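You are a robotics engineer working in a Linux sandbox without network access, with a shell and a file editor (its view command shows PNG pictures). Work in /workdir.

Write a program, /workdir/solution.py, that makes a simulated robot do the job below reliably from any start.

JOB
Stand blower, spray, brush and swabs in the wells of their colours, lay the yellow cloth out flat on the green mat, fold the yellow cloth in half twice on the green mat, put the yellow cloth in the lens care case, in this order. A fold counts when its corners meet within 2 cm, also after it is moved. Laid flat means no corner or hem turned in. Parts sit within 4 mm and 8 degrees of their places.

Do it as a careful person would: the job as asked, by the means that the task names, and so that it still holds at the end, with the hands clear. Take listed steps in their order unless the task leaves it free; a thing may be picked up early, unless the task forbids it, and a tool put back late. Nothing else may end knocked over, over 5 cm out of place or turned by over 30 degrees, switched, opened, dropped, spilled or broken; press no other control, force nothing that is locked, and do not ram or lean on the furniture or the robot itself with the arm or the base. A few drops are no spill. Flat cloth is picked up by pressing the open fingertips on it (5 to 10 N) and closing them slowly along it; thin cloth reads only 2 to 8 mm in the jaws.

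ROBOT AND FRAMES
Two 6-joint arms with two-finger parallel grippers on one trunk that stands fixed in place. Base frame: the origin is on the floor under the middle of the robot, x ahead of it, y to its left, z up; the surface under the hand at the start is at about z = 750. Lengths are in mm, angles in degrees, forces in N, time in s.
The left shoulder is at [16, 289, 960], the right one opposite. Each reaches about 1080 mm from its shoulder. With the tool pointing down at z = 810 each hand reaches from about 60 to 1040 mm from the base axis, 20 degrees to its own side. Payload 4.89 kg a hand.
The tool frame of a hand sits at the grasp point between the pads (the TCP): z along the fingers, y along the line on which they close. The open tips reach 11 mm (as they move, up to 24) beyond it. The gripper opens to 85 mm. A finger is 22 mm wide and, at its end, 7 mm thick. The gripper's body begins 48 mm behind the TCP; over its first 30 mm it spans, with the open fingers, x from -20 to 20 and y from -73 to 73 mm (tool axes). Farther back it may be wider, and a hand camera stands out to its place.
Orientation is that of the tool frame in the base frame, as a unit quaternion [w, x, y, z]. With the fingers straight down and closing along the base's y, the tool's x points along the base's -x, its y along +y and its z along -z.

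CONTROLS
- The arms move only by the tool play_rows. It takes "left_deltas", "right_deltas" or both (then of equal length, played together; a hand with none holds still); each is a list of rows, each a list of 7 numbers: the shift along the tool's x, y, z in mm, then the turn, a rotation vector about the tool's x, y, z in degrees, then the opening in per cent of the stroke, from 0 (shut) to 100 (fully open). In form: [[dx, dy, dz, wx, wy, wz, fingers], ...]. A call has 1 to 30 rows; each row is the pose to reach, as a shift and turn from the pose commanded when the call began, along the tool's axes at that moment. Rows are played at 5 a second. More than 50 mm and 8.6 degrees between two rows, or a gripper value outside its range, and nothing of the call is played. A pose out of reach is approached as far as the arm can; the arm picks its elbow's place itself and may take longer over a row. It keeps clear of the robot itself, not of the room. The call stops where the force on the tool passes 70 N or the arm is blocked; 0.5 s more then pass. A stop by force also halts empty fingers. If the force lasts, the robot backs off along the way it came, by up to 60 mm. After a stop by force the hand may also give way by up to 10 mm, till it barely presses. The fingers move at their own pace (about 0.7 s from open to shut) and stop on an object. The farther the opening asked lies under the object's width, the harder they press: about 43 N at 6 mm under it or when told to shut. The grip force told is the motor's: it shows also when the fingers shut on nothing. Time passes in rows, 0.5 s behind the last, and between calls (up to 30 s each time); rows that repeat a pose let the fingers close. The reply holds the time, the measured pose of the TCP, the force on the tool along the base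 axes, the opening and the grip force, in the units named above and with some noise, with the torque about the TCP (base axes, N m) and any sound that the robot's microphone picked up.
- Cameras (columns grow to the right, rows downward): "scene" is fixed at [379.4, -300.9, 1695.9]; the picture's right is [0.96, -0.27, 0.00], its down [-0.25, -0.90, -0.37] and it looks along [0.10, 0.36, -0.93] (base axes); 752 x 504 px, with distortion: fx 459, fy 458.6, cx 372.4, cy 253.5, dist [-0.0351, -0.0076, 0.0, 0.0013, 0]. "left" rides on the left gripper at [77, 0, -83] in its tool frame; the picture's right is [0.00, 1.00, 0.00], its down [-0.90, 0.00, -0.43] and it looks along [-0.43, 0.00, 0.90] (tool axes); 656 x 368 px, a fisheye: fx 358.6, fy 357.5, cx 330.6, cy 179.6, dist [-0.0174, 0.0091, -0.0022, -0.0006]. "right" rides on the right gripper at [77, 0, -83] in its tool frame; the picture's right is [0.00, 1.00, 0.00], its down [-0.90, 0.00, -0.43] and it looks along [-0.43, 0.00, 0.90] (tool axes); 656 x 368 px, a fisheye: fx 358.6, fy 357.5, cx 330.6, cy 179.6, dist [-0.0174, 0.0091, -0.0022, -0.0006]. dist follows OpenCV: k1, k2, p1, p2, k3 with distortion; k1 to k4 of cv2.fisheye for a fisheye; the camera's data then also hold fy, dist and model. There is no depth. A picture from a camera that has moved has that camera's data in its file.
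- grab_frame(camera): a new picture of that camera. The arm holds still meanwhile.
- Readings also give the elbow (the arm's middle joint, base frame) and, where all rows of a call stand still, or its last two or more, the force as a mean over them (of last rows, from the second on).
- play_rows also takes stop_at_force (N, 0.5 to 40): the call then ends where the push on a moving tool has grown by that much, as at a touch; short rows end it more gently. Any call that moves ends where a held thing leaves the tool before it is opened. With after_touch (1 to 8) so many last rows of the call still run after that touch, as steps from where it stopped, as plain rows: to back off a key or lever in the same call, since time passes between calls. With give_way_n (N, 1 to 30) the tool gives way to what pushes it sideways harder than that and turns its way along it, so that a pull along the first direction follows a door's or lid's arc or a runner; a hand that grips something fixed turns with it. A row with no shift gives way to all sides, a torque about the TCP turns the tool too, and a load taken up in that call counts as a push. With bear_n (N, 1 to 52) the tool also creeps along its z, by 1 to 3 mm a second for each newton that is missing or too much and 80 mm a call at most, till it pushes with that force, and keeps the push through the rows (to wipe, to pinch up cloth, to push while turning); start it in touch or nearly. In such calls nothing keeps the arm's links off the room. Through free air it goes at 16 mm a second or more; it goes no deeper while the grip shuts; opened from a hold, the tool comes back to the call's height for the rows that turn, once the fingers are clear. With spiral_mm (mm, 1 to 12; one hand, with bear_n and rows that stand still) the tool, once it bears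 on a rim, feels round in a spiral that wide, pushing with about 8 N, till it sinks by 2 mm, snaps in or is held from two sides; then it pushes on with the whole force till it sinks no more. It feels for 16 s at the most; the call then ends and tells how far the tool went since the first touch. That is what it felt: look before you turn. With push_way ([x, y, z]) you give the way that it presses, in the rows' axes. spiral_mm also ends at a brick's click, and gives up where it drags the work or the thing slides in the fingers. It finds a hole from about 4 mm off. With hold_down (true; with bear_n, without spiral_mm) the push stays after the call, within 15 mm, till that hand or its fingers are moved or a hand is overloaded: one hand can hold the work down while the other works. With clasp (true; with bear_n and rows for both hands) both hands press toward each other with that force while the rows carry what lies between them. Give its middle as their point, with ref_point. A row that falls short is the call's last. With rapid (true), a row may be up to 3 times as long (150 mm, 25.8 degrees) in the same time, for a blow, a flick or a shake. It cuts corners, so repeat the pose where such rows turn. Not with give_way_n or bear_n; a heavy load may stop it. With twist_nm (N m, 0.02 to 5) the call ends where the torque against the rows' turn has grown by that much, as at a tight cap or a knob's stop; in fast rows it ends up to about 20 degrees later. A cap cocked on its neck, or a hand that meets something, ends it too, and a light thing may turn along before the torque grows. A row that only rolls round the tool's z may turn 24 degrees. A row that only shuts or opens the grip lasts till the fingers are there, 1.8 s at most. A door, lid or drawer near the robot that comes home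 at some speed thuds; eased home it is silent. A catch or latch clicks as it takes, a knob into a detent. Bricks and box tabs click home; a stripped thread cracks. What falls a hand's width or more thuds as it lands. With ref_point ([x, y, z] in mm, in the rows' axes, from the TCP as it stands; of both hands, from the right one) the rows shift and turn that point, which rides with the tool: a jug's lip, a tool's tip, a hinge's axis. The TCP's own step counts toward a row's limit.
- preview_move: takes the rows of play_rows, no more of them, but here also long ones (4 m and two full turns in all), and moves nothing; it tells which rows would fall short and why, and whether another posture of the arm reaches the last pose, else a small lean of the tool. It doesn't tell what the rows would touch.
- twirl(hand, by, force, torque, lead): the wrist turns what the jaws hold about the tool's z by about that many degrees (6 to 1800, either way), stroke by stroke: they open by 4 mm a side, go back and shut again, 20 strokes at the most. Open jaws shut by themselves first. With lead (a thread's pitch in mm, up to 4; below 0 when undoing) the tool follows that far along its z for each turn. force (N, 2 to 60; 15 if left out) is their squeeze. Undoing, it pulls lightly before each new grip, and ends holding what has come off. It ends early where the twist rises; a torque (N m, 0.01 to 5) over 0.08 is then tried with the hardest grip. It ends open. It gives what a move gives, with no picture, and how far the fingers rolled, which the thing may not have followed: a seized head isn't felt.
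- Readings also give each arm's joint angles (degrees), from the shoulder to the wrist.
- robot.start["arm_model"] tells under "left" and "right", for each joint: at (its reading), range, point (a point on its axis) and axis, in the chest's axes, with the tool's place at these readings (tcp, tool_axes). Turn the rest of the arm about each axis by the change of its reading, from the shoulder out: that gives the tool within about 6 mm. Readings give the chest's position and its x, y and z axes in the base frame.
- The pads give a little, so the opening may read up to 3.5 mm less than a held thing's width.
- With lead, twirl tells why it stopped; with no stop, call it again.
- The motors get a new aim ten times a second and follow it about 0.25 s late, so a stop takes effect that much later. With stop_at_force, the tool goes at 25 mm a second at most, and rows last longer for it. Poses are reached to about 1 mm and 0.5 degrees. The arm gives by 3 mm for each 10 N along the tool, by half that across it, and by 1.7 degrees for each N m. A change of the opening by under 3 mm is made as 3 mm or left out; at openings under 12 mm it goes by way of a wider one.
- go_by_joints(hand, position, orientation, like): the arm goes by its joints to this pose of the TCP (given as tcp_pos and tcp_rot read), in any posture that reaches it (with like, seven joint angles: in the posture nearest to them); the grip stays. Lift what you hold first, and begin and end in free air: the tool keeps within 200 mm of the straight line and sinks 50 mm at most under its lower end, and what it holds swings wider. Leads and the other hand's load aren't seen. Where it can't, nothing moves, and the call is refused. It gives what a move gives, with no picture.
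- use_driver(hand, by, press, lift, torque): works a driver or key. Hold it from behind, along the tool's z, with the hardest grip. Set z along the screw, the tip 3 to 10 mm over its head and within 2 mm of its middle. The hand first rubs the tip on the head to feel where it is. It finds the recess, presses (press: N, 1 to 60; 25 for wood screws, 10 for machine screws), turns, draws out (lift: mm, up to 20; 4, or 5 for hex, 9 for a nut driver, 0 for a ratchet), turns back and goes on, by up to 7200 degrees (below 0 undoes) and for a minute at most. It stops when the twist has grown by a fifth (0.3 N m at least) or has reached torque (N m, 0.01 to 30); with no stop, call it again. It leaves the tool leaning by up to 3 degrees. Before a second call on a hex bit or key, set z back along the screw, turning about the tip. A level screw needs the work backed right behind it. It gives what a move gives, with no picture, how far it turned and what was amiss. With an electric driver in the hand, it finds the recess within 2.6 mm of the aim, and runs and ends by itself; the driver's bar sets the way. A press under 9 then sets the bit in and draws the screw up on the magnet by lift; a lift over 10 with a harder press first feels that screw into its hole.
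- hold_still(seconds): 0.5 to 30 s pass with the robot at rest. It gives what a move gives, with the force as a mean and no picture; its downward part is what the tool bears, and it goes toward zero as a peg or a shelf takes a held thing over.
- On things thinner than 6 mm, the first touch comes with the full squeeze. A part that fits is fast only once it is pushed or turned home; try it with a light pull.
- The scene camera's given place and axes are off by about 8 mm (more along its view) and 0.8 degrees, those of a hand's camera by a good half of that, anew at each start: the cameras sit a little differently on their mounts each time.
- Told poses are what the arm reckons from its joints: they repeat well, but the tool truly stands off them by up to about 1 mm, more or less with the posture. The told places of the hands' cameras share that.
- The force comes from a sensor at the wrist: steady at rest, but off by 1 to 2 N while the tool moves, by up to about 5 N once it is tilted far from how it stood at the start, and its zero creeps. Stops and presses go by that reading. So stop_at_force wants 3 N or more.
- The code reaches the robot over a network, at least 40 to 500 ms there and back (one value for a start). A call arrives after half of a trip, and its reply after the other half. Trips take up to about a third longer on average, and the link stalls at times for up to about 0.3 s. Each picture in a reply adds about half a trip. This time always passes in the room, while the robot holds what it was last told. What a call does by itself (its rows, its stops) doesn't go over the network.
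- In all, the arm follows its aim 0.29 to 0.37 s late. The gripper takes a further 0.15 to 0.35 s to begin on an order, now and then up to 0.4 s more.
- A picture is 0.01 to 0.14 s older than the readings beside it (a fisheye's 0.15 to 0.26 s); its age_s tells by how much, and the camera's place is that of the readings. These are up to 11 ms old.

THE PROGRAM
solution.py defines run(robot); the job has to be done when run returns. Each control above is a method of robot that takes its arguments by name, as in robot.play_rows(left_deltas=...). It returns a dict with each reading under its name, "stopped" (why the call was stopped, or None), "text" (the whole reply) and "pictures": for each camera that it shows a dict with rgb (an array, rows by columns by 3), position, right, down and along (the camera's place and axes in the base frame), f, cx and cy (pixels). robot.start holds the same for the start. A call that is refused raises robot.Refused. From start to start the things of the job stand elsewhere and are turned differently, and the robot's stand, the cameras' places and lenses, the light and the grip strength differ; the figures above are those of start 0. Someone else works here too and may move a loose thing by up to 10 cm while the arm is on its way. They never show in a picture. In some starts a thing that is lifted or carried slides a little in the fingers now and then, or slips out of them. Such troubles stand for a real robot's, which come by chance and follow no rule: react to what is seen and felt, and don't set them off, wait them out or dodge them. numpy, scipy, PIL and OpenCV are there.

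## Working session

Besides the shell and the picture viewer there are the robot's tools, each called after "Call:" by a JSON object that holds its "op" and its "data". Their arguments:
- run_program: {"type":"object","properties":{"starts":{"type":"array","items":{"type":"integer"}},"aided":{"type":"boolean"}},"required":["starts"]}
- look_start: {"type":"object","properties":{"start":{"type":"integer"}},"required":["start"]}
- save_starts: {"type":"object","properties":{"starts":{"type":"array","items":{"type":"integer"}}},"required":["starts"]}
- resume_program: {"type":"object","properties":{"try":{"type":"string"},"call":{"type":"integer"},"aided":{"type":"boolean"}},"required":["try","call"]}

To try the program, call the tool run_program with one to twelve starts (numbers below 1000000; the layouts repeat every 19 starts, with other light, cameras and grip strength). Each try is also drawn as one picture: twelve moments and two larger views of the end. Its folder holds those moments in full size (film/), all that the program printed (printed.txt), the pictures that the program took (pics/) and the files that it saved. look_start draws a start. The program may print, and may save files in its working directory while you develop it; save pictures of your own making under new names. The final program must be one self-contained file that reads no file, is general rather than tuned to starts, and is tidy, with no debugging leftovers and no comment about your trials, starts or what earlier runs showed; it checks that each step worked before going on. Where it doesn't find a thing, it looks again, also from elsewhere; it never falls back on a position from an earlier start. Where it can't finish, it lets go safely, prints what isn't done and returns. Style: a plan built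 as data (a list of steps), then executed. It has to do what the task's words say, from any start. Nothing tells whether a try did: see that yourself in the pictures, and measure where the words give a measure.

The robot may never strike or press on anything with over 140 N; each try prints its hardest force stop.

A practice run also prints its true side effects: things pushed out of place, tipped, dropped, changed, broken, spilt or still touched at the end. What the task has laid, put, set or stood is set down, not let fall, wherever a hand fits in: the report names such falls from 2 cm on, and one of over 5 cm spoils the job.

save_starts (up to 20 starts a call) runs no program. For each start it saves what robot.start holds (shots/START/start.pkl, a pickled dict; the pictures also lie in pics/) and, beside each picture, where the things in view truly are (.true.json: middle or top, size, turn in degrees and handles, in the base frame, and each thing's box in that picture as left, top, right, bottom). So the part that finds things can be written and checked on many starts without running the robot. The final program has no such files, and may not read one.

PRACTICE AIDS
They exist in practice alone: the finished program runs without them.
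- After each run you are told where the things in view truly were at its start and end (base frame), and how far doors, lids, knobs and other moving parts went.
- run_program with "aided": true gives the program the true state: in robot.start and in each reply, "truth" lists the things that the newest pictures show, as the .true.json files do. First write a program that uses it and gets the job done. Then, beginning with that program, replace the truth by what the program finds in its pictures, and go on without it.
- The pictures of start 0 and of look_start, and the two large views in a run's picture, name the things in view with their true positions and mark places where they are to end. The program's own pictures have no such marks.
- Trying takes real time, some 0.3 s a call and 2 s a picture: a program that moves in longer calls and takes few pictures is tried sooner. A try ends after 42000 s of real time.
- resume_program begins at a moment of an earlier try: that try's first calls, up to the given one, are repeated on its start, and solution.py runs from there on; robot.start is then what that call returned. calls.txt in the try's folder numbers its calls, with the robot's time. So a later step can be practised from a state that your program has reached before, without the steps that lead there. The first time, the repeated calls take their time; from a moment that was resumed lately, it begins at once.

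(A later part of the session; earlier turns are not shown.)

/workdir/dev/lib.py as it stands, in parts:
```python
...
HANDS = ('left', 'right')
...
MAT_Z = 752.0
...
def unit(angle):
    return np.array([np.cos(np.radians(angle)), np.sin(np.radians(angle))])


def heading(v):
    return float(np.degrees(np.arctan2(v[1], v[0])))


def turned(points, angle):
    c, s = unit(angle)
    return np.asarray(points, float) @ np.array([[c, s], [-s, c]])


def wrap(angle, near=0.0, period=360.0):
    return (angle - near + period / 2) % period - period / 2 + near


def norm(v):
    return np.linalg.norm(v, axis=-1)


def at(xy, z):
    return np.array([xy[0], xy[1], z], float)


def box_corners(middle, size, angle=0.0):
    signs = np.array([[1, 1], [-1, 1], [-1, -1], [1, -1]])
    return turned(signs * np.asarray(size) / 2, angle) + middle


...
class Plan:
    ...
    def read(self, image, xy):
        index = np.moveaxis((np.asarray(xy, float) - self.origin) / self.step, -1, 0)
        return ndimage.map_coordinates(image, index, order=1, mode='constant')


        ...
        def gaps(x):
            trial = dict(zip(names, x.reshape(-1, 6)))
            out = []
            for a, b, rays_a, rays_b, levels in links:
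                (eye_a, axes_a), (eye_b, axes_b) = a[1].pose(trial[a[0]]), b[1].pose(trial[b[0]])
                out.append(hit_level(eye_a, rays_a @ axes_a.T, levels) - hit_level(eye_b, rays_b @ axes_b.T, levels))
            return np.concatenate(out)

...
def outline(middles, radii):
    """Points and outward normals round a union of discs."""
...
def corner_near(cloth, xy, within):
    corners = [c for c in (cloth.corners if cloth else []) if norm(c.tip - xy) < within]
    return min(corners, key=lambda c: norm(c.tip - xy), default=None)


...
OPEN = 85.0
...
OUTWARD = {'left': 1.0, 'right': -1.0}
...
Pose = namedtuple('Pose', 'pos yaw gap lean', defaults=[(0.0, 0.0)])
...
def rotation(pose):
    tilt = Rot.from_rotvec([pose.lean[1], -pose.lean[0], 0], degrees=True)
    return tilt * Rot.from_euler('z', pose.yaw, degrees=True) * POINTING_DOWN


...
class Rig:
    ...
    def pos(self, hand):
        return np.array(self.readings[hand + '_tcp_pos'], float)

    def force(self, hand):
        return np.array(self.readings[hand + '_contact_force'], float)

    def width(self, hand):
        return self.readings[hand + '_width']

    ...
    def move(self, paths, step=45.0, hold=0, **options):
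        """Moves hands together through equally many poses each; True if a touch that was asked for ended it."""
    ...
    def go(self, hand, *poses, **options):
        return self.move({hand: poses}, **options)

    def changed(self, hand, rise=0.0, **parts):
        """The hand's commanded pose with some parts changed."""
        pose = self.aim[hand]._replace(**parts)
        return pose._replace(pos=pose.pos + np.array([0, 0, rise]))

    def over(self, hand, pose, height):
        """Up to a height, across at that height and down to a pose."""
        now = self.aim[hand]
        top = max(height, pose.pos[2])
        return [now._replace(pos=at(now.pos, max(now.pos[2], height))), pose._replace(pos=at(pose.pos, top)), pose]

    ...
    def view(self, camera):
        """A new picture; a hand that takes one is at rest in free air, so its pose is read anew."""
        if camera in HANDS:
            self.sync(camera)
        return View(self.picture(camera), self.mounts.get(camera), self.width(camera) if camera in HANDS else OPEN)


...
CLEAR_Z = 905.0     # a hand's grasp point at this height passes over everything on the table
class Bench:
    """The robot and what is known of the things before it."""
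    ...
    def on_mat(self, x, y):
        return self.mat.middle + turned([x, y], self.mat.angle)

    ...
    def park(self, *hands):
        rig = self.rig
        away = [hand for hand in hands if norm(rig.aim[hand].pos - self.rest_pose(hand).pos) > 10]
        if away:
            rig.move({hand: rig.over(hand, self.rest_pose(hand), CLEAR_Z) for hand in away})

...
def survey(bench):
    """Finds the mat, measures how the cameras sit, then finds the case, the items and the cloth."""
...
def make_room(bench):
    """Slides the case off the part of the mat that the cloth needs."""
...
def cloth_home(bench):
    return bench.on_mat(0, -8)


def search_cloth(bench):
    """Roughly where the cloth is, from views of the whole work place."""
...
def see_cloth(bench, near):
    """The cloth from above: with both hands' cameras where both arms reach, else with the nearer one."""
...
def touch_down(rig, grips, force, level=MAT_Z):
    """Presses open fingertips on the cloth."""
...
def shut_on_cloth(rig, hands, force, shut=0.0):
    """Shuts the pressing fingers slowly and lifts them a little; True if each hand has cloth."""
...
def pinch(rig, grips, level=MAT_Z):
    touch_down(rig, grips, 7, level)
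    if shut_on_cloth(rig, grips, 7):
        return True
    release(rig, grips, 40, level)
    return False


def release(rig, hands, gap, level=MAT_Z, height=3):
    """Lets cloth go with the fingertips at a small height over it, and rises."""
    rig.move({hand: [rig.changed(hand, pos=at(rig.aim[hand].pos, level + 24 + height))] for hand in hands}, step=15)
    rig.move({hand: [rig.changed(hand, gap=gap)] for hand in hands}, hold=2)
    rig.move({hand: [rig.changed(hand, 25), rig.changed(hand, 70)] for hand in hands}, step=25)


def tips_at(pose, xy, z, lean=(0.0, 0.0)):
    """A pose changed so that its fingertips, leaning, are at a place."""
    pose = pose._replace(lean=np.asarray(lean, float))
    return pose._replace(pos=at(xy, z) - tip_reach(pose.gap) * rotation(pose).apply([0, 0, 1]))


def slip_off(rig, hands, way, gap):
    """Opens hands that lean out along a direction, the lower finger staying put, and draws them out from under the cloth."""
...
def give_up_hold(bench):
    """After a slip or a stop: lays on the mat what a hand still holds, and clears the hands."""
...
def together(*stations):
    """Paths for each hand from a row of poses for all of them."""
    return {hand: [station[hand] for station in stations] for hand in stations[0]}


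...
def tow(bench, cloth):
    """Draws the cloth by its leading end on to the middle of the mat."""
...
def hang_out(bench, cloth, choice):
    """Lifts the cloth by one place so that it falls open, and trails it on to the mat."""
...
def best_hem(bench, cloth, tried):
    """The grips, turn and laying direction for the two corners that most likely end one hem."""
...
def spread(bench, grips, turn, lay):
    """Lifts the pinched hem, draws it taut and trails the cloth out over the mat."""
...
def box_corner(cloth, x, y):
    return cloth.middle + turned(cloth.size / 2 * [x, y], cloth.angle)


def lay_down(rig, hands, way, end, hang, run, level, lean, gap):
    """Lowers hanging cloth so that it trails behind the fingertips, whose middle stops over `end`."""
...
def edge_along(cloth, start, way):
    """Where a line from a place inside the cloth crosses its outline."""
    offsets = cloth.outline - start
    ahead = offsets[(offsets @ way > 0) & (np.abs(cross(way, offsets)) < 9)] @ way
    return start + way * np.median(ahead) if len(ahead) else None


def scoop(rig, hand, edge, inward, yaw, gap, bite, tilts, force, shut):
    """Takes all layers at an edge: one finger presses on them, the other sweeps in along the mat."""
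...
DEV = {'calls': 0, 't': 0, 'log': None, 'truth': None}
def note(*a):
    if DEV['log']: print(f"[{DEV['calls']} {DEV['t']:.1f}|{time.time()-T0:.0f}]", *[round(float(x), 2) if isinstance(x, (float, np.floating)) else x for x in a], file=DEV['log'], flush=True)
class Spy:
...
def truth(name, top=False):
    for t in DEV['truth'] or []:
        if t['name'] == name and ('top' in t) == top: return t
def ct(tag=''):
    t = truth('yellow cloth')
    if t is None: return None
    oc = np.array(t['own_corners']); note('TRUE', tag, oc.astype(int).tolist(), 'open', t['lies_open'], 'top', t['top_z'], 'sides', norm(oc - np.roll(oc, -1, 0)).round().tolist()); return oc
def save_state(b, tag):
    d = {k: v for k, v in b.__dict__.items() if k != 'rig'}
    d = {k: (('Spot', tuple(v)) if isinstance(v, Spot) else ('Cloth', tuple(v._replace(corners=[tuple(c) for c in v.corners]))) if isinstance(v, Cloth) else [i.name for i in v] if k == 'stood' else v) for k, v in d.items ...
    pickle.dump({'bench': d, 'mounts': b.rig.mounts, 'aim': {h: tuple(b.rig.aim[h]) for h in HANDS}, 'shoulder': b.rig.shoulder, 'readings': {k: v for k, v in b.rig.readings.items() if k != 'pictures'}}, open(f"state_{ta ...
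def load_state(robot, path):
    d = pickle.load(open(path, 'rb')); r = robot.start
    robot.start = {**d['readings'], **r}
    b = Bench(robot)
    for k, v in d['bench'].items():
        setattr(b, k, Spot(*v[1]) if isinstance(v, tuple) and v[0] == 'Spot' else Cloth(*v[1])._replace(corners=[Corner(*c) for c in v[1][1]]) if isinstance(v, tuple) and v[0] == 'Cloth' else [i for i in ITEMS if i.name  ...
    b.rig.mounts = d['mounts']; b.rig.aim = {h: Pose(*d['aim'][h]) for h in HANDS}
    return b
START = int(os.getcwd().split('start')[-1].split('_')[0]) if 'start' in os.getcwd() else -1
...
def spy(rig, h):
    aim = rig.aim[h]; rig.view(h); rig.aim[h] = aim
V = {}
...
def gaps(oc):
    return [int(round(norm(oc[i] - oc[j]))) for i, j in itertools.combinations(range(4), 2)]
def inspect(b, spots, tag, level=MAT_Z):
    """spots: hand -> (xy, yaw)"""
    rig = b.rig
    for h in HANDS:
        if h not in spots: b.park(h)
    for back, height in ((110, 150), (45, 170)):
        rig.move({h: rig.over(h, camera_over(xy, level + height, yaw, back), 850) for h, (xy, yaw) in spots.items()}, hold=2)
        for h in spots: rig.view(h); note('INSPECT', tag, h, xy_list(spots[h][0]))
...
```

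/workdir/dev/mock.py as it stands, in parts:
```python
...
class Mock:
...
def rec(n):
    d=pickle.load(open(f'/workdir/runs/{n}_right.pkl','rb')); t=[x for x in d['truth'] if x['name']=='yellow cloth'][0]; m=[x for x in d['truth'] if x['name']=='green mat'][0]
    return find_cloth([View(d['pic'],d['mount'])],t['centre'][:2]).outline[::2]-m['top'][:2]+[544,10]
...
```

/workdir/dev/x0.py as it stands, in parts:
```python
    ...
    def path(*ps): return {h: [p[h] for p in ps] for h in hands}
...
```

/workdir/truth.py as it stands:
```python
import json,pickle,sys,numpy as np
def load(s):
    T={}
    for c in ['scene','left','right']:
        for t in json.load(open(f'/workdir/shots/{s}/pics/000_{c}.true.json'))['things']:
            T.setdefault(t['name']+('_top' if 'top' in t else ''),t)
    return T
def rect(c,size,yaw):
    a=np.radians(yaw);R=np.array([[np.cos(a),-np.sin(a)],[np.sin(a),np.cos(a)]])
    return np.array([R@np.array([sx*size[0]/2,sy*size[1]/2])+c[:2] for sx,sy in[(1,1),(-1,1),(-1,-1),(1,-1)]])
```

View /tmp/m.jpg

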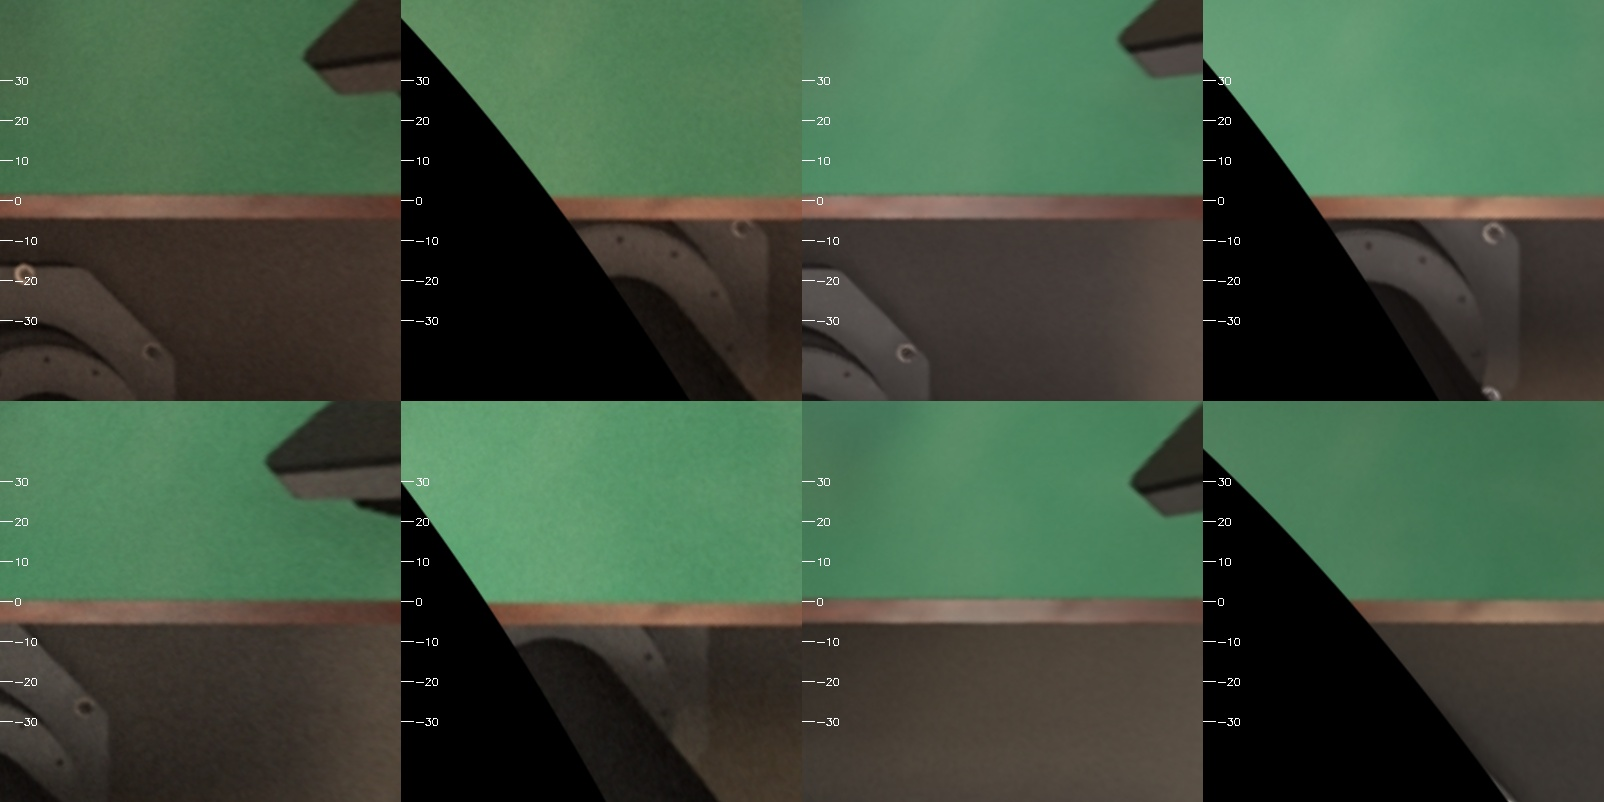

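```bash
cd /workdir
cat > dev/e14.py <<'EOF'
TABLE = {95: (48, 45, 'PFD'), 96: (35, 45, 'QDS'), 97: (61, 45, 'FSP'), 99: (48, 35, 'DFQ'), 100: (35, 35, 'SDF'), 103: (61, 45, 'PSD'),
         105: (48, 45, 'QFS'), 107: (35, 45, 'FDP'), 109: (61, 35, 'DSQ'), 110: (48, 45, 'SFD'), 111: (48, 35, 'FFF'), 112: (61, 45, 'DDD')}
def true_corners(b, tag):
    b.rig.view('scene'); return ct(tag)
def fitted(oc):
    m = oc[:, :2].mean(0); a = np.mean([wrap(heading(c[:2] - m) - 45, 0, 90) for c in oc]); return m, a
def rough_flat(b):
    near = b.heap.mean(axis=0) if len(b.heap) else search_cloth(b); tried = []
    for attempt in range(7):
        cloth = see_cloth(b, near); t = truth('yellow cloth'); oc = np.array(t['own_corners']); near = cloth_home(b)
        if t['lies_open'] >= 0.93 and norm(oc - np.roll(oc, 1, 0)).min() > 215: return True
        try:
            if norm(cloth.outline.mean(axis=0) - near) > 110: near = tow(b, cloth)
            elif hem := best_hem(b, cloth, tried):
                _, grips, turn, lay, ends = hem; tried = tried[-1:] + [ends]
                if pinch(b.rig, grips): spread(b, grips, turn, lay)
            else: near = hang_out(b, cloth, attempt)
        except (Slipped, Blocked) as e: note('EXC', e); give_up_hold(b)
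def comb(rig, spots, force, level=MAT_Z, rise=5):
    """spots: hand -> (from, to, yaw)"""
    def pose(k, z): return {h: Pose(at(s[k], level + 24 + z), s[2], 0.0) for h, s in spots.items()}
    height = min(CLEAR_Z, *(rig.aim[h].pos[2] for h in spots))
    rig.move({h: rig.over(h, p, height) for h, p in pose(0, 40).items()})
    rig.move(together(pose(0, rise), pose(1, rise)), step=12, hold=1)
    rig.move({h: [rig.aim[h]] for h in spots}, hold=4, bear_n=force)
def rise(rig, hands, by=45): rig.move({h: [rig.changed(h, by)] for h in hands}, step=20)
def iron(b):
    rig = b.rig; oc = ct('spread'); m, a = fitted(oc)
    for sx in (1, -1):
        comb(rig, {h: (m + turned([sx * 88, OUTWARD[h] * 88], a), m + turned([sx * 113, OUTWARD[h] * 113], a), a - 90 * OUTWARD[h]) for h in HANDS}, 8); rise(rig, HANDS)
    rise(rig, HANDS, 60); oc = true_corners(b, 'dabbed'); m, a = fitted(oc)
    for sx in (1, -1):
        comb(rig, {h: (m + turned([sx * 88, OUTWARD[h] * 63], a), m + turned([sx * 113, OUTWARD[h] * 63], a), a - 90 * OUTWARD[h]) for h in HANDS}, 3)
        rig.move({h: [rig.changed(h, pos=rig.aim[h].pos + at(turned([0, OUTWARD[h] * 70], a), 0))] for h in HANDS}, step=6, hold=1, bear_n=3); rise(rig, HANDS)
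    rise(rig, HANDS, 60); oc = true_corners(b, 'wiped x'); m, a = fitted(oc)
    try:
        b.park(*HANDS)
        for sy in (1, -1):
            comb(rig, {h: (m + turned([OUTWARD[h] * 75, sy * 88], a), m + turned([OUTWARD[h] * 75, sy * 113], a), a - 90 * OUTWARD[h]) for h in HANDS}, 3)
            rig.move({h: [rig.changed(h, pos=rig.aim[h].pos + at(turned([OUTWARD[h] * 58, 0], a), 0))] for h in HANDS}, step=6, hold=1, bear_n=3); rise(rig, HANDS)
    except Blocked as e: note('EXC', e); rise(rig, HANDS)
    rise(rig, HANDS, 60); see_cloth(b, m); ct('wiped y')
def by_side(oc):
    """near/far x, -y/+y"""
    near, far = oc[np.argsort(oc[:, 0])[:2]], oc[np.argsort(oc[:, 0])[2:]]
    return near, far
def drape(b):
    rig = b.rig; near, far = by_side(ct('flat')); p, q = near[:, :2].mean(0), far[:, :2].mean(0); a = heading(q - p)
    grips = {'right': Pose(at(p + unit(a) * 16, CLEAR_Z), a, 40.0), 'left': Pose(at(q - unit(a) * 16, CLEAR_Z), a, 40.0)}
    rig.move({h: rig.over(h, g, CLEAR_Z) for h, g in grips.items()})
    if not pinch(rig, grips): raise Spoiled
    span = norm(grips['left'].pos - grips['right'].pos); mid = (p + q) / 2
    rig.move({h: [rig.changed(h, pos=at(rig.aim[h].pos, 905)), rig.changed(h, pos=at(mid + unit(b.mat.angle) * OUTWARD[h] * span / 2, 905), yaw=b.mat.angle)] for h in HANDS}, step=25)
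    lay_down(rig, HANDS, unit(b.mat.angle + 90), b.on_mat(-148 - 24 + 16 + span / 2, 50), 108, 158, MAT_Z, 0, 30)
    b.strip = see_cloth(b, b.on_mat(-40, 0)); note('GAPS fold1', gaps(ct('fold1')))
def pairs(b):
    t = np.array(truth('yellow cloth')['own_corners']); return t[b.low[0]], t[b.top[0]], t[b.low[1]], t[b.top[1]]
def trim(b):
    rig = b.rig; nl, nt, fl, ft = pairs(b); err = {'right': (nl - nt)[:2], 'left': (fl - ft)[:2]}; note('ERR1', err)
    if max(norm(e) for e in err.values()) < 7: return
    grips = {'right': Pose(at(nt[:2] + [42, 24], CLEAR_Z), 0., 0.), 'left': Pose(at(ft[:2] + [-22, 24], CLEAR_Z), -90., 0.)}
    rig.move({h: rig.over(h, g, CLEAR_Z) for h, g in grips.items()})
    touch_down(rig, grips, 3, MAT_Z + 3)
    rig.move({h: [rig.changed(h, pos=rig.aim[h].pos + at(err[h], 0))] for h in HANDS}, step=4, hold=2, bear_n=3); rise(rig, HANDS, 100)
    b.strip = see_cloth(b, b.on_mat(-40, 0)); nl, nt, fl, ft = pairs(b); note('ERR1 after', (nl - nt), (fl - ft))
def face_grip(rig, hand, place, inward, yaw, lean):
    shut = tips_at(Pose(None, yaw, 0.0), place, MAT_Z + 4, inward * lean)
    grip = shut._replace(gap=54.0); before = grip._replace(pos=grip.pos - rotation(grip).apply([0, 0, 50]))
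    rig.go(hand, *rig.over(hand, before, CLEAR_Z), hold=2); spy(rig, hand)
    rig.go(hand, grip, step=15, hold=2); spy(rig, hand)
    rig.go(hand, *[grip._replace(gap=g) for g in (42, 30, 18, 8, 0)], hold=2); note('FACE', rig.width(hand), rig.pos(hand) - grip.pos, rig.force(hand)); spy(rig, hand)
def turn_over(b, side, lean):
    rig, hand = b.rig, 'right'; b.park('left'); nl, nt, fl, ft = pairs(b); c0, c1 = (nl + nt)[:2] / 2, (fl + ft)[:2] / 2
    along = unit(heading(c1 - c0)); across = turned(along, 90); edge = b.on_mat(-148 - 3, 0)[0]
    start = c0 + across * side; depth = (edge - start[0]) / along[0]; start = start + along * depth; note('DEPTH', depth)
    face_grip(rig, hand, start, along, heading(along) + 90, lean); ct('gripped')
    begin = rig.aim[hand]; goal = c1 + across * side - along * depth
    def arch(angles): return [tips_at(begin, start + (goal - start) * (1 - np.cos(t)) / 2, MAT_Z + 4 + 9 * t / np.pi + 72 * np.sin(t), along * np.interp(t, [0, np.pi * .4, np.pi * .85], [lean, 0, -40])) for t in np.radians(angles)]
    rig.go(hand, *arch([15, 30, 50, 70, 90]), step=15, hold=1); spy(rig, hand); ct('arch')
    rig.go(hand, *arch([110, 130, 150, 165, 180]), step=12, hold=2); spy(rig, hand); ct('down')
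    slip_off(rig, [hand], along, 20)
    see_cloth(b, b.on_mat(10, 0)); note('GAPS fold2', gaps(ct('fold2')))
def settle_corner(b):
    rig = b.rig; oc = ct('before dab'); p = b.cloth; c = oc[:, :2].mean(0); d = unit(heading(c - p.middle))
    if oc[:, 2].max() < 764: return
    b.park('left'); comb(rig, {'right': (c - d * 35, c - d * 10, 0.)}, 5, MAT_Z + 8, 8); rise(rig, ['right'], 100)
    see_cloth(b, p.middle); note('GAPS dabbed', gaps(ct('dabbed')))
def transport(b, key):
    rig, hand, p = b.rig, 'right', b.cloth; note('TRANSPORT', key); b.park('left')
    ax, ay = unit(p.angle), unit(p.angle + 90)
    if key in 'PQ':
        edge = edge_along(p, p.middle, -ax)
        pose = Pose(at(edge - ax * 22, CLEAR_Z), p.angle, 60.) if key == 'P' else tips_at(Pose(None, p.angle + 90, OPEN), edge + ax * (41 - 10), CLEAR_Z, ax * 16)
        touch_down(rig, {hand: pose}, 3, MAT_Z + (0 if key == 'P' else 13))
        rig.go(hand, rig.changed(hand, pos=rig.aim[hand].pos + at(ax * 45, 0)), step=4, hold=1, bear_n=3); spy(rig, hand)
        rig.go(hand, rig.changed(hand, pos=rig.aim[hand].pos + at(-ax * 6, 4)), rig.changed(hand, pos=rig.aim[hand].pos + at(-ax * 10, 80)), step=15)
    else:
        out = -ax if key == 'F' else (ay - ax) / 2 ** .5
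        tip = corner_near(p, box_corner(p, -1, 1), 25); tip = tip.tip if tip else box_corner(p, -1, 1) - out * 5
        if key == 'S':
            touch_down(rig, {hand: Pose(at(tip - out * 20, CLEAR_Z), heading(-out), OPEN)}, 6)
            rig.go(hand, *[rig.changed(hand, gap=g) for g in np.linspace(OPEN, 18, 15)], bear_n=6); spy(rig, hand)
            ok, bite = shut_on_cloth(rig, [hand], 6), 22
        else:
            bite = 44
            ok = scoop(rig, hand, edge_along(p, p.middle, out) if key == 'F' else tip, -out, wrap(heading(out) + 90, 45, 180), 52., bite, (3.5, 5.5), 6, 0.)
        if not ok: note('MISSED'); release(rig, [hand], 44); see_cloth(b, p.middle); return
        size = 123 if key == 'F' else 174; hang = size - bite + 5; a = rig.aim[hand]
        rig.go(hand, tips_at(a, a.pos[:2] - out * 12, MAT_Z + 45), tips_at(a, a.pos[:2] - out * (hang - 10), MAT_Z + hang + 5), tips_at(a, a.pos[:2] - out * (hang - 10), MAT_Z + 200), step=15, hold=3)
        spy(rig, hand); oc = ct('hang'); note('GAPS hang', gaps(oc), rig.width(hand))
        lay_down(rig, [hand], out, b.on_mat(0, 0) + out * (size / 2 - bite), hang, hang + 22, MAT_Z, 0 if key == 'S' else 30, 70 if key == 'S' else 36)
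    see_cloth(b, b.on_mat(0, 0)); note('GAPS moved', key, gaps(ct('moved')))
    settle_corner(b)
def run(robot):
    b = Bench(Spy(robot)); rig = b.rig
    side, lean, seq = TABLE[START]; V.update(air=12); note('V', TABLE[START])
    try:
        survey(b); make_room(b)
        if not rough_flat(b): note('NOT FLAT'); return
        iron(b); save_state(b, 'flat')
        oc = ct('flat'); order = np.argsort(oc[:, 0]); ends = [sorted(order[:2], key=lambda i: oc[i, 1]), sorted(order[2:], key=lambda i: oc[i, 1])]
        b.low, b.top = [e[0] for e in ends], [e[1] for e in ends]; note('LAYERS low', b.low, 'top', b.top)
        drape(b); trim(b); b.strip = None; save_state(b, 'strip')
        turn_over(b, side, lean); save_state(b, 'packet')
        inspect(b, {'right': (ct('packet')[:, :2].mean(0), 90)}, 'packet'); settle_corner(b)
        for key in seq:
            if b.cloth.size.max() > 175: break
            transport(b, key)
    except Exception: note(traceback.format_exc()); print('exception')
EOF
cat dev/mk.sh; cat /tmp/mk13.py; cat dev/mock.py; python - <<'EOF'
import sys; sys.path.insert(0,'/workdir')
import truth
for s in range(19):
    t=truth.load(s); 
    try:
        m=[x for x in t.values() if x['name']=='green mat'] if isinstance(t,dict) else [x for x in t if x['name']=='green mat']
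        print(s,m[0].get('top'),end='; ')
    except Exception as e: print(e, type(t)); break
EOF
```

```text
#!/bin/bash
cd /workdir/dev; cat src/*.py devhooks.py > lib.py
if [ $# -gt 0 ]; then cat lib.py "$@" > ../solution.py; fi
import sys; sys.argv=['x','76']; sys.path.insert(0,'/workdir/dev')
import mock; from mock import *
import lib
exec(open('/workdir/dev/e13.py').read(), lib.__dict__)
for START in (76,77):
  air, two, hang, off, lean1, sc, side, lean2, pk = lib.TABLE[START]
  lib.V.update(air=air, two=two, hang=0, off=off, lean1=lean1, scoop=lib.SC[sc], side=side, lean2=lean2)
  shapes=[rec('007_start64/v106'),rec('007_start64/v117'),rec('007_start64/v137')+[0,20],box_corners([545,5],[124,246],2),box_corners([545,66],[128,130],2),box_corners([545,10],[128,130],-9)]
  path='/workdir/runs/007_start64/state_room.pkl'
  m=Mock(shapes,pickle.load(open(path,'rb'))['readings'])
  b=load_state(Spy(m),path); b.rig.mounts={}
  lib.ct=lambda tag='':np.array([[490,120,753]]*4,float)
  m.shapes=shapes[2:3]; lib.smooth(b,see_cloth(b,[544,10.]*np.ones(2))); print('smooth',DEV['t'])
  m.shapes=shapes[:2]+shapes[2:3]*9; m.held=False; b.cloth=None; lib.lay_flat(b); print('flat',DEV['t'])
  m.shapes=shapes[2:]; m.held=False; lib.fold_once(b); print('f1',DEV['t']); s=b.cloth
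  lib.inspect(b, {h: (box_corner(s, -1, OUTWARD[h]), s.angle - 45 * OUTWARD[h]) for h in HANDS}, 'strip')
  lib.fold_again(b); print('f2',DEV['t'])
  for k in 'HFIC': lib.transport(b,k); print(k,DEV['t'])
import sys, os; sys.path.insert(0,'/workdir'); sys.path.insert(0,'/workdir/dev')
os.makedirs('/tmp/mock_start%s'%(sys.argv[1] if len(sys.argv)>1 else 0),exist_ok=True); os.chdir('/tmp/mock_start%s'%(sys.argv[1] if len(sys.argv)>1 else 0))
import lib; from lib import *
st=pickle.load(open('/workdir/shots/7/start.pkl','rb'))
CAM=np.array([[0,1,0],[-.9026,0,-.4305],[-.4305,0,.9026]]).T
class Mock:
    class Refused(Exception): pass
    def __init__(s,shapes,readings):
        s.start={**st,**readings}; s.r={k:v for k,v in s.start.items() if k!='pictures'}; s.shapes=shapes; s.t=0; s.held=False
    def pose(s,h):
        w,x,y,z=s.r[h+'_tcp_rot']; return np.array(s.r[h+'_tcp_pos'],float),Rot.from_quat([x,y,z,w])
    def play_rows(s,**k):
        stopped=None
        for h in HANDS:
            rows=k.get(h+'_deltas')
            if not rows: continue
            assert 1<=len(rows)<=30
            p,R=s.pose(h); last=(np.zeros(3),Rot.identity())
            if 'stop_at_force' in k: rows=rows[:max(len(rows)//5,1)]; stopped='touch'
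            for r in rows:
                q=Rot.from_rotvec(r[3:6],degrees=True)
                assert norm(r[:3]-last[0])<=50 and np.degrees((last[1].inv()*q).magnitude())<=8.6,(r,last)
                last=(np.array(r[:3]),q)
            p=p+R.apply(last[0]); R=R*last[1]; g=rows[-1][6]*.85
            if 'bear_n' in k: p[2]=777
            if p[2]<772: print('LOW',h,p)
            if g==0: s.held=True
            if g>0 and s.held and s.r[h+'_width']<3: s.held=False; s.shapes=s.shapes[1:] or s.shapes
            x,y,z,w=R.as_quat(); s.r.update({h+'_tcp_pos':p.tolist(),h+'_tcp_rot':[w,x,y,z],h+'_width':max(g,2.)})
        s.t+=len(k.get("left_deltas") or k["right_deltas"])*.2+.7
        return {**s.r,'stopped':stopped,'text':'','time_s':s.t}
    def grab_frame(s,camera):
        pic=dict(st['pictures'][camera])
        if camera!='scene':
            p,R=s.pose(camera); pic['position']=p+R.apply([77,0,-83]); A=R.as_matrix()@CAM
            pic['right'],pic['down'],pic['along']=A.T
        v=View(pic); H,W=v.rgb.shape[:2]; px=np.stack(np.meshgrid(np.arange(W),np.arange(H)),-1).reshape(-1,2)
        xy=v.on_level(px,754); im=np.zeros((H*W,3),np.uint8)+[110,50,35]
        im[box_distance(xy,[544,10],MAT_SIZE)<0]=[70,140,95]
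        poly=s.shapes[0]
        if s.held and len(s.shapes)==3: poly=box_corners([545,55],[124,150],2)
        im=im.reshape(H,W,3).astype(np.uint8)
        if len(poly)==4: poly=np.concatenate([np.linspace(a,b,30) for a,b in zip(poly,np.roll(poly,-1,0))])
        uv=v.project(np.column_stack([poly,np.full(len(poly),754)])); uv=uv[uv[:,0]>-999]
        if len(uv): cv2.fillPoly(im,[np.int32(uv*16)],(230,185,50),shift=4)
        pic['rgb']=im
        return {'pictures':{camera:pic},'time_s':s.t}
def rec(n):
    d=pickle.load(open(f'/workdir/runs/{n}_right.pkl','rb')); t=[x for x in d['truth'] if x['name']=='yellow cloth'][0]; m=[x for x in d['truth'] if x['name']=='green mat'][0]
    return find_cloth([View(d['pic'],d['mount'])],t['centre'][:2]).outline[::2]-m['top'][:2]+[544,10]
if __name__=='__main__':
    shapes=[rec('007_start64/v106'),rec('007_start64/v117'),rec('007_start49/v161'),rec('007_start73/v178'),rec('007_start64/v137')+[0,20],box_corners([545,5],[124,246],2),box_corners([545,66],[128,130],2),box_corners([550,290],[128,130],-19)]
    path='/workdir/runs/007_start64/state_room.pkl'
    b=load_state(Spy(Mock(shapes,pickle.load(open(path,'rb'))['readings'])),path); b.rig.mounts={}
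    lib.locate_case=lambda bench,hand,view=None: bench.case
    for f in (lay_flat,fold_once,fold_again,pack): f(b); print('done',f.__name__,DEV['t'])
    hang_out(b,b.cloth,0); b.cloth=see_cloth(b,b.cloth.middle); give_up_hold(b); print(search_cloth(b))
0 [544.0, 60.0, 752.0]; 1 [544.0, 10.0, 752.0]; 2 [594.0, 60.0, 752.0]; 3 [694.0, 60.0, 752.0]; 4 [494.0, 110.0, 752.0]; 5 [644.0, 60.0, 752.0]; 6 [694.0, 10.0, 752.0]; 7 [544.0, 10.0, 752.0]; 8 [494.0, 60.0, 752.0]; 9 [644.0, 60.0, 752.0]; 10 [644.0, 10.0, 752.0]; 11 [544.0, 60.0, 752.0]; 12 [544.0, 110.0, 752.0]; 13 [644.0, 60.0, 752.0]; 14 [494.0, 10.0, 752.0]; 15 [494.0, 10.0, 752.0]; 16 [694.0, 10.0, 752.0]; 17 [694.0, 10.0, 752.0]; 18 [494.0, 160.0, 752.0]; 
```

```bash
cd /workdir/dev; ./mk.sh e14.py; cat > /tmp/mk14.py <<'EOF'
import sys; sys.argv=['x','95']; sys.path.insert(0,'/workdir/dev')
import mock; from mock import *
import lib
exec(open('/workdir/dev/e14.py').read(), lib.__dict__)
lib.V.update(air=12)
shapes=[rec('007_start64/v137')+[0,20],box_corners([495,5],[246,124],2),box_corners([555,5],[128,130],2)]
path='/workdir/runs/007_start64/state_room.pkl'
m=Mock(shapes,pickle.load(open(path,'rb'))['readings'])
b=load_state(Spy(m),path); b.rig.mounts={}
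def settruth(c): lib.DEV['truth']=[{'name':'yellow cloth','own_corners':c,'lies_open':1,'top_z':760}]
settruth([[666,132,753],[422,130,753],[424,-112,755],[666,-112,753]])
b.heap=np.array([[544,10.]]); print(lib.rough_flat(b)); m.shapes=shapes[:1]; lib.iron(b); print('iron',DEV['t'])
b.low,b.top=[2,3],[1,0]
m.shapes=shapes[1:2]; lib.drape(b); print('drape',DEV['t'])
settruth([[616,-45,757],[372,-50,757],[374,-56,753],[616,-56,753]])
lib.trim(b); print('trim',DEV['t']); m.shapes=shapes[2:]
lib.turn_over(b,48,45); print('turn',DEV['t'])
settruth([[616,-45,757],[612,-50,767],[614,-56,763],[616,-56,753]])
lib.inspect(b, {'right': (ct('packet')[:, :2].mean(0), 90)}, 'packet'); lib.settle_corner(b)
for k in 'PQFDS': lib.transport(b,k); print(k,DEV['t'])
EOF
python /tmp/mk14.py; grep -A12 DEPTH /tmp/mock_start95/log.txt | cut -c1-200; python -c "import ast;ast.parse(open('/workdir/solution.py').read())"
```

```text
None
iron 316.0000000000003
drape 343.90000000000026
trim 359.4000000000002
turn 395.00000000000017
P 419.50000000000017
Q 439.80000000000024
F 476.2000000000002
D 511.40000000000026
LOW right [502.95  54.15 770.  ]
S 545.8000000000001
[166 362.3|3] DEPTH -191.74
[167 368.8|3] move None {} ('right', array([ 353.1 , -478.19,  808.33]), array([ 0.1, -0.6, -0.6]), 53.99999999999999)
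[168 368.8|3] view right
[169 370.7|3] move None {} ('right', array([ 378.81, -453.91,  772.97]), array([ 0.1, -0.6, -0.6]), 53.99999999999999)
[170 370.7|3] view right
[171 372.8|3] move None {} ('right', array([ 378.81, -453.91,  772.97]), array([ 0.1, -0.6, -0.6]), 2.0)
[171 372.8|3] FACE 2.0 [ 0. -0.  0.] [ 0.1 -0.6 -0.6]
[172 372.8|3] view right
[172 372.8|3] TRUE gripped [[630, -200, 751], [580, -280, 751], [547, -411, 751], [713, -287, 755]] open 0.35 top 810.0 sides [94.0, 135.0, 207.0, 120.0]
[173 378.3|3] move None {} ('right', array([ 587.24, -257.06,  856.21]), array([ 0.1, -0.6, -0.6]), 2.0)
[174 378.3|3] view right
[174 378.3|3] TRUE arch [[630, -200, 751], [580, -280, 751], [547, -411, 751], [713, -287, 755]] open 0.35 top 810.0 sides [94.0, 135.0, 207.0, 120.0]
[175 384.8|3] move None {} ('right', array([789.16, -66.36, 783.39]), array([ 0.1, -0.6, -0.6]), 2.0)
```

```bash
cd /workdir/dev; sed -i "s/^b=load_state/m.r.pop('truth',None); b=load_state/" /tmp/mk14.py; python /tmp/mk14.py; grep -A22 DEPTH /tmp/mock_start95/log.txt | grep -v view | cut -c1-110
```

```text
True
iron 74.4
drape 99.10000000000001
trim 114.60000000000002
turn 143.6
P 197.49999999999994
Q 232.39999999999992
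F 283.4
D 333.20000000000005
LOW right [503.23  54.33 770.  ]
S 382.20000000000005
[65 117.5|1] DEPTH 18.64
[66 122.8|1] move None {} ('right', array([338.82,  -5.35, 808.33]), array([ 0.1, -0.6, -0.6]), 53.99999999999
[68 124.7|1] move None {} ('right', array([374.17,  -4.99, 772.97]), array([ 0.1, -0.6, -0.6]), 53.99999999999
[70 126.8|1] move None {} ('right', array([374.17,  -4.99, 772.97]), array([ 0.1, -0.6, -0.6]), 2.0)
[70 126.8|1] FACE 2.0 [ 0. -0. -0.] [ 0.1 -0.6 -0.6]
[71 126.8|1] TRUE gripped [[616, -45, 757], [372, -50, 757], [374, -56, 753], [616, -56, 753]] open 1 top 760 
[72 130.3|1] move None {} ('right', array([497.71,  -3.71, 856.21]), array([ 0.1, -0.6, -0.6]), 2.0)
[73 130.3|1] TRUE arch [[616, -45, 757], [372, -50, 757], [374, -56, 753], [616, -56, 753]] open 1 top 760 sid
[74 134.4|1] move None {} ('right', array([612.3 ,  -2.54, 783.39]), array([ 0.1, -0.6, -0.6]), 2.0)
[75 134.4|1] TRUE down [[616, -45, 757], [372, -50, 757], [374, -56, 753], [616, -56, 753]] open 1 top 760 sid
[76 135.9|1] move None {} ('right', array([604.64,  -2.61, 789.81]), array([ 0.1, -0.6, -0.6]), 19.99999999999
[77 138.0|1] move None {} ('right', array([646.63,  -2.18, 819.81]), array([ 0.1, -0.6, -0.6]), 19.99999999999
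[78 139.7|1] move None {} ('right', array([646.63,  -2.18, 869.81]), array([ 0.1, -0.6, -0.6]), 19.99999999999
[79 143.6|1] move None {} ('left', array([ 494.14,  138.98, 1117.  ]), array([-0.1, -0.4, -0.1]), 85.0) ('righ
[81 143.6|1] TRUE seen [[616, -45, 757], [372, -50, 757], [374, -56, 753], [616, -56, 753]] open 1 top 760 sid
[81 143.6|1] outline area 0.28 [555.23   5.07] [129.92 131.41] 2.21 [([493, -62], 89, 0.6, 119), ([621, -57], 
```

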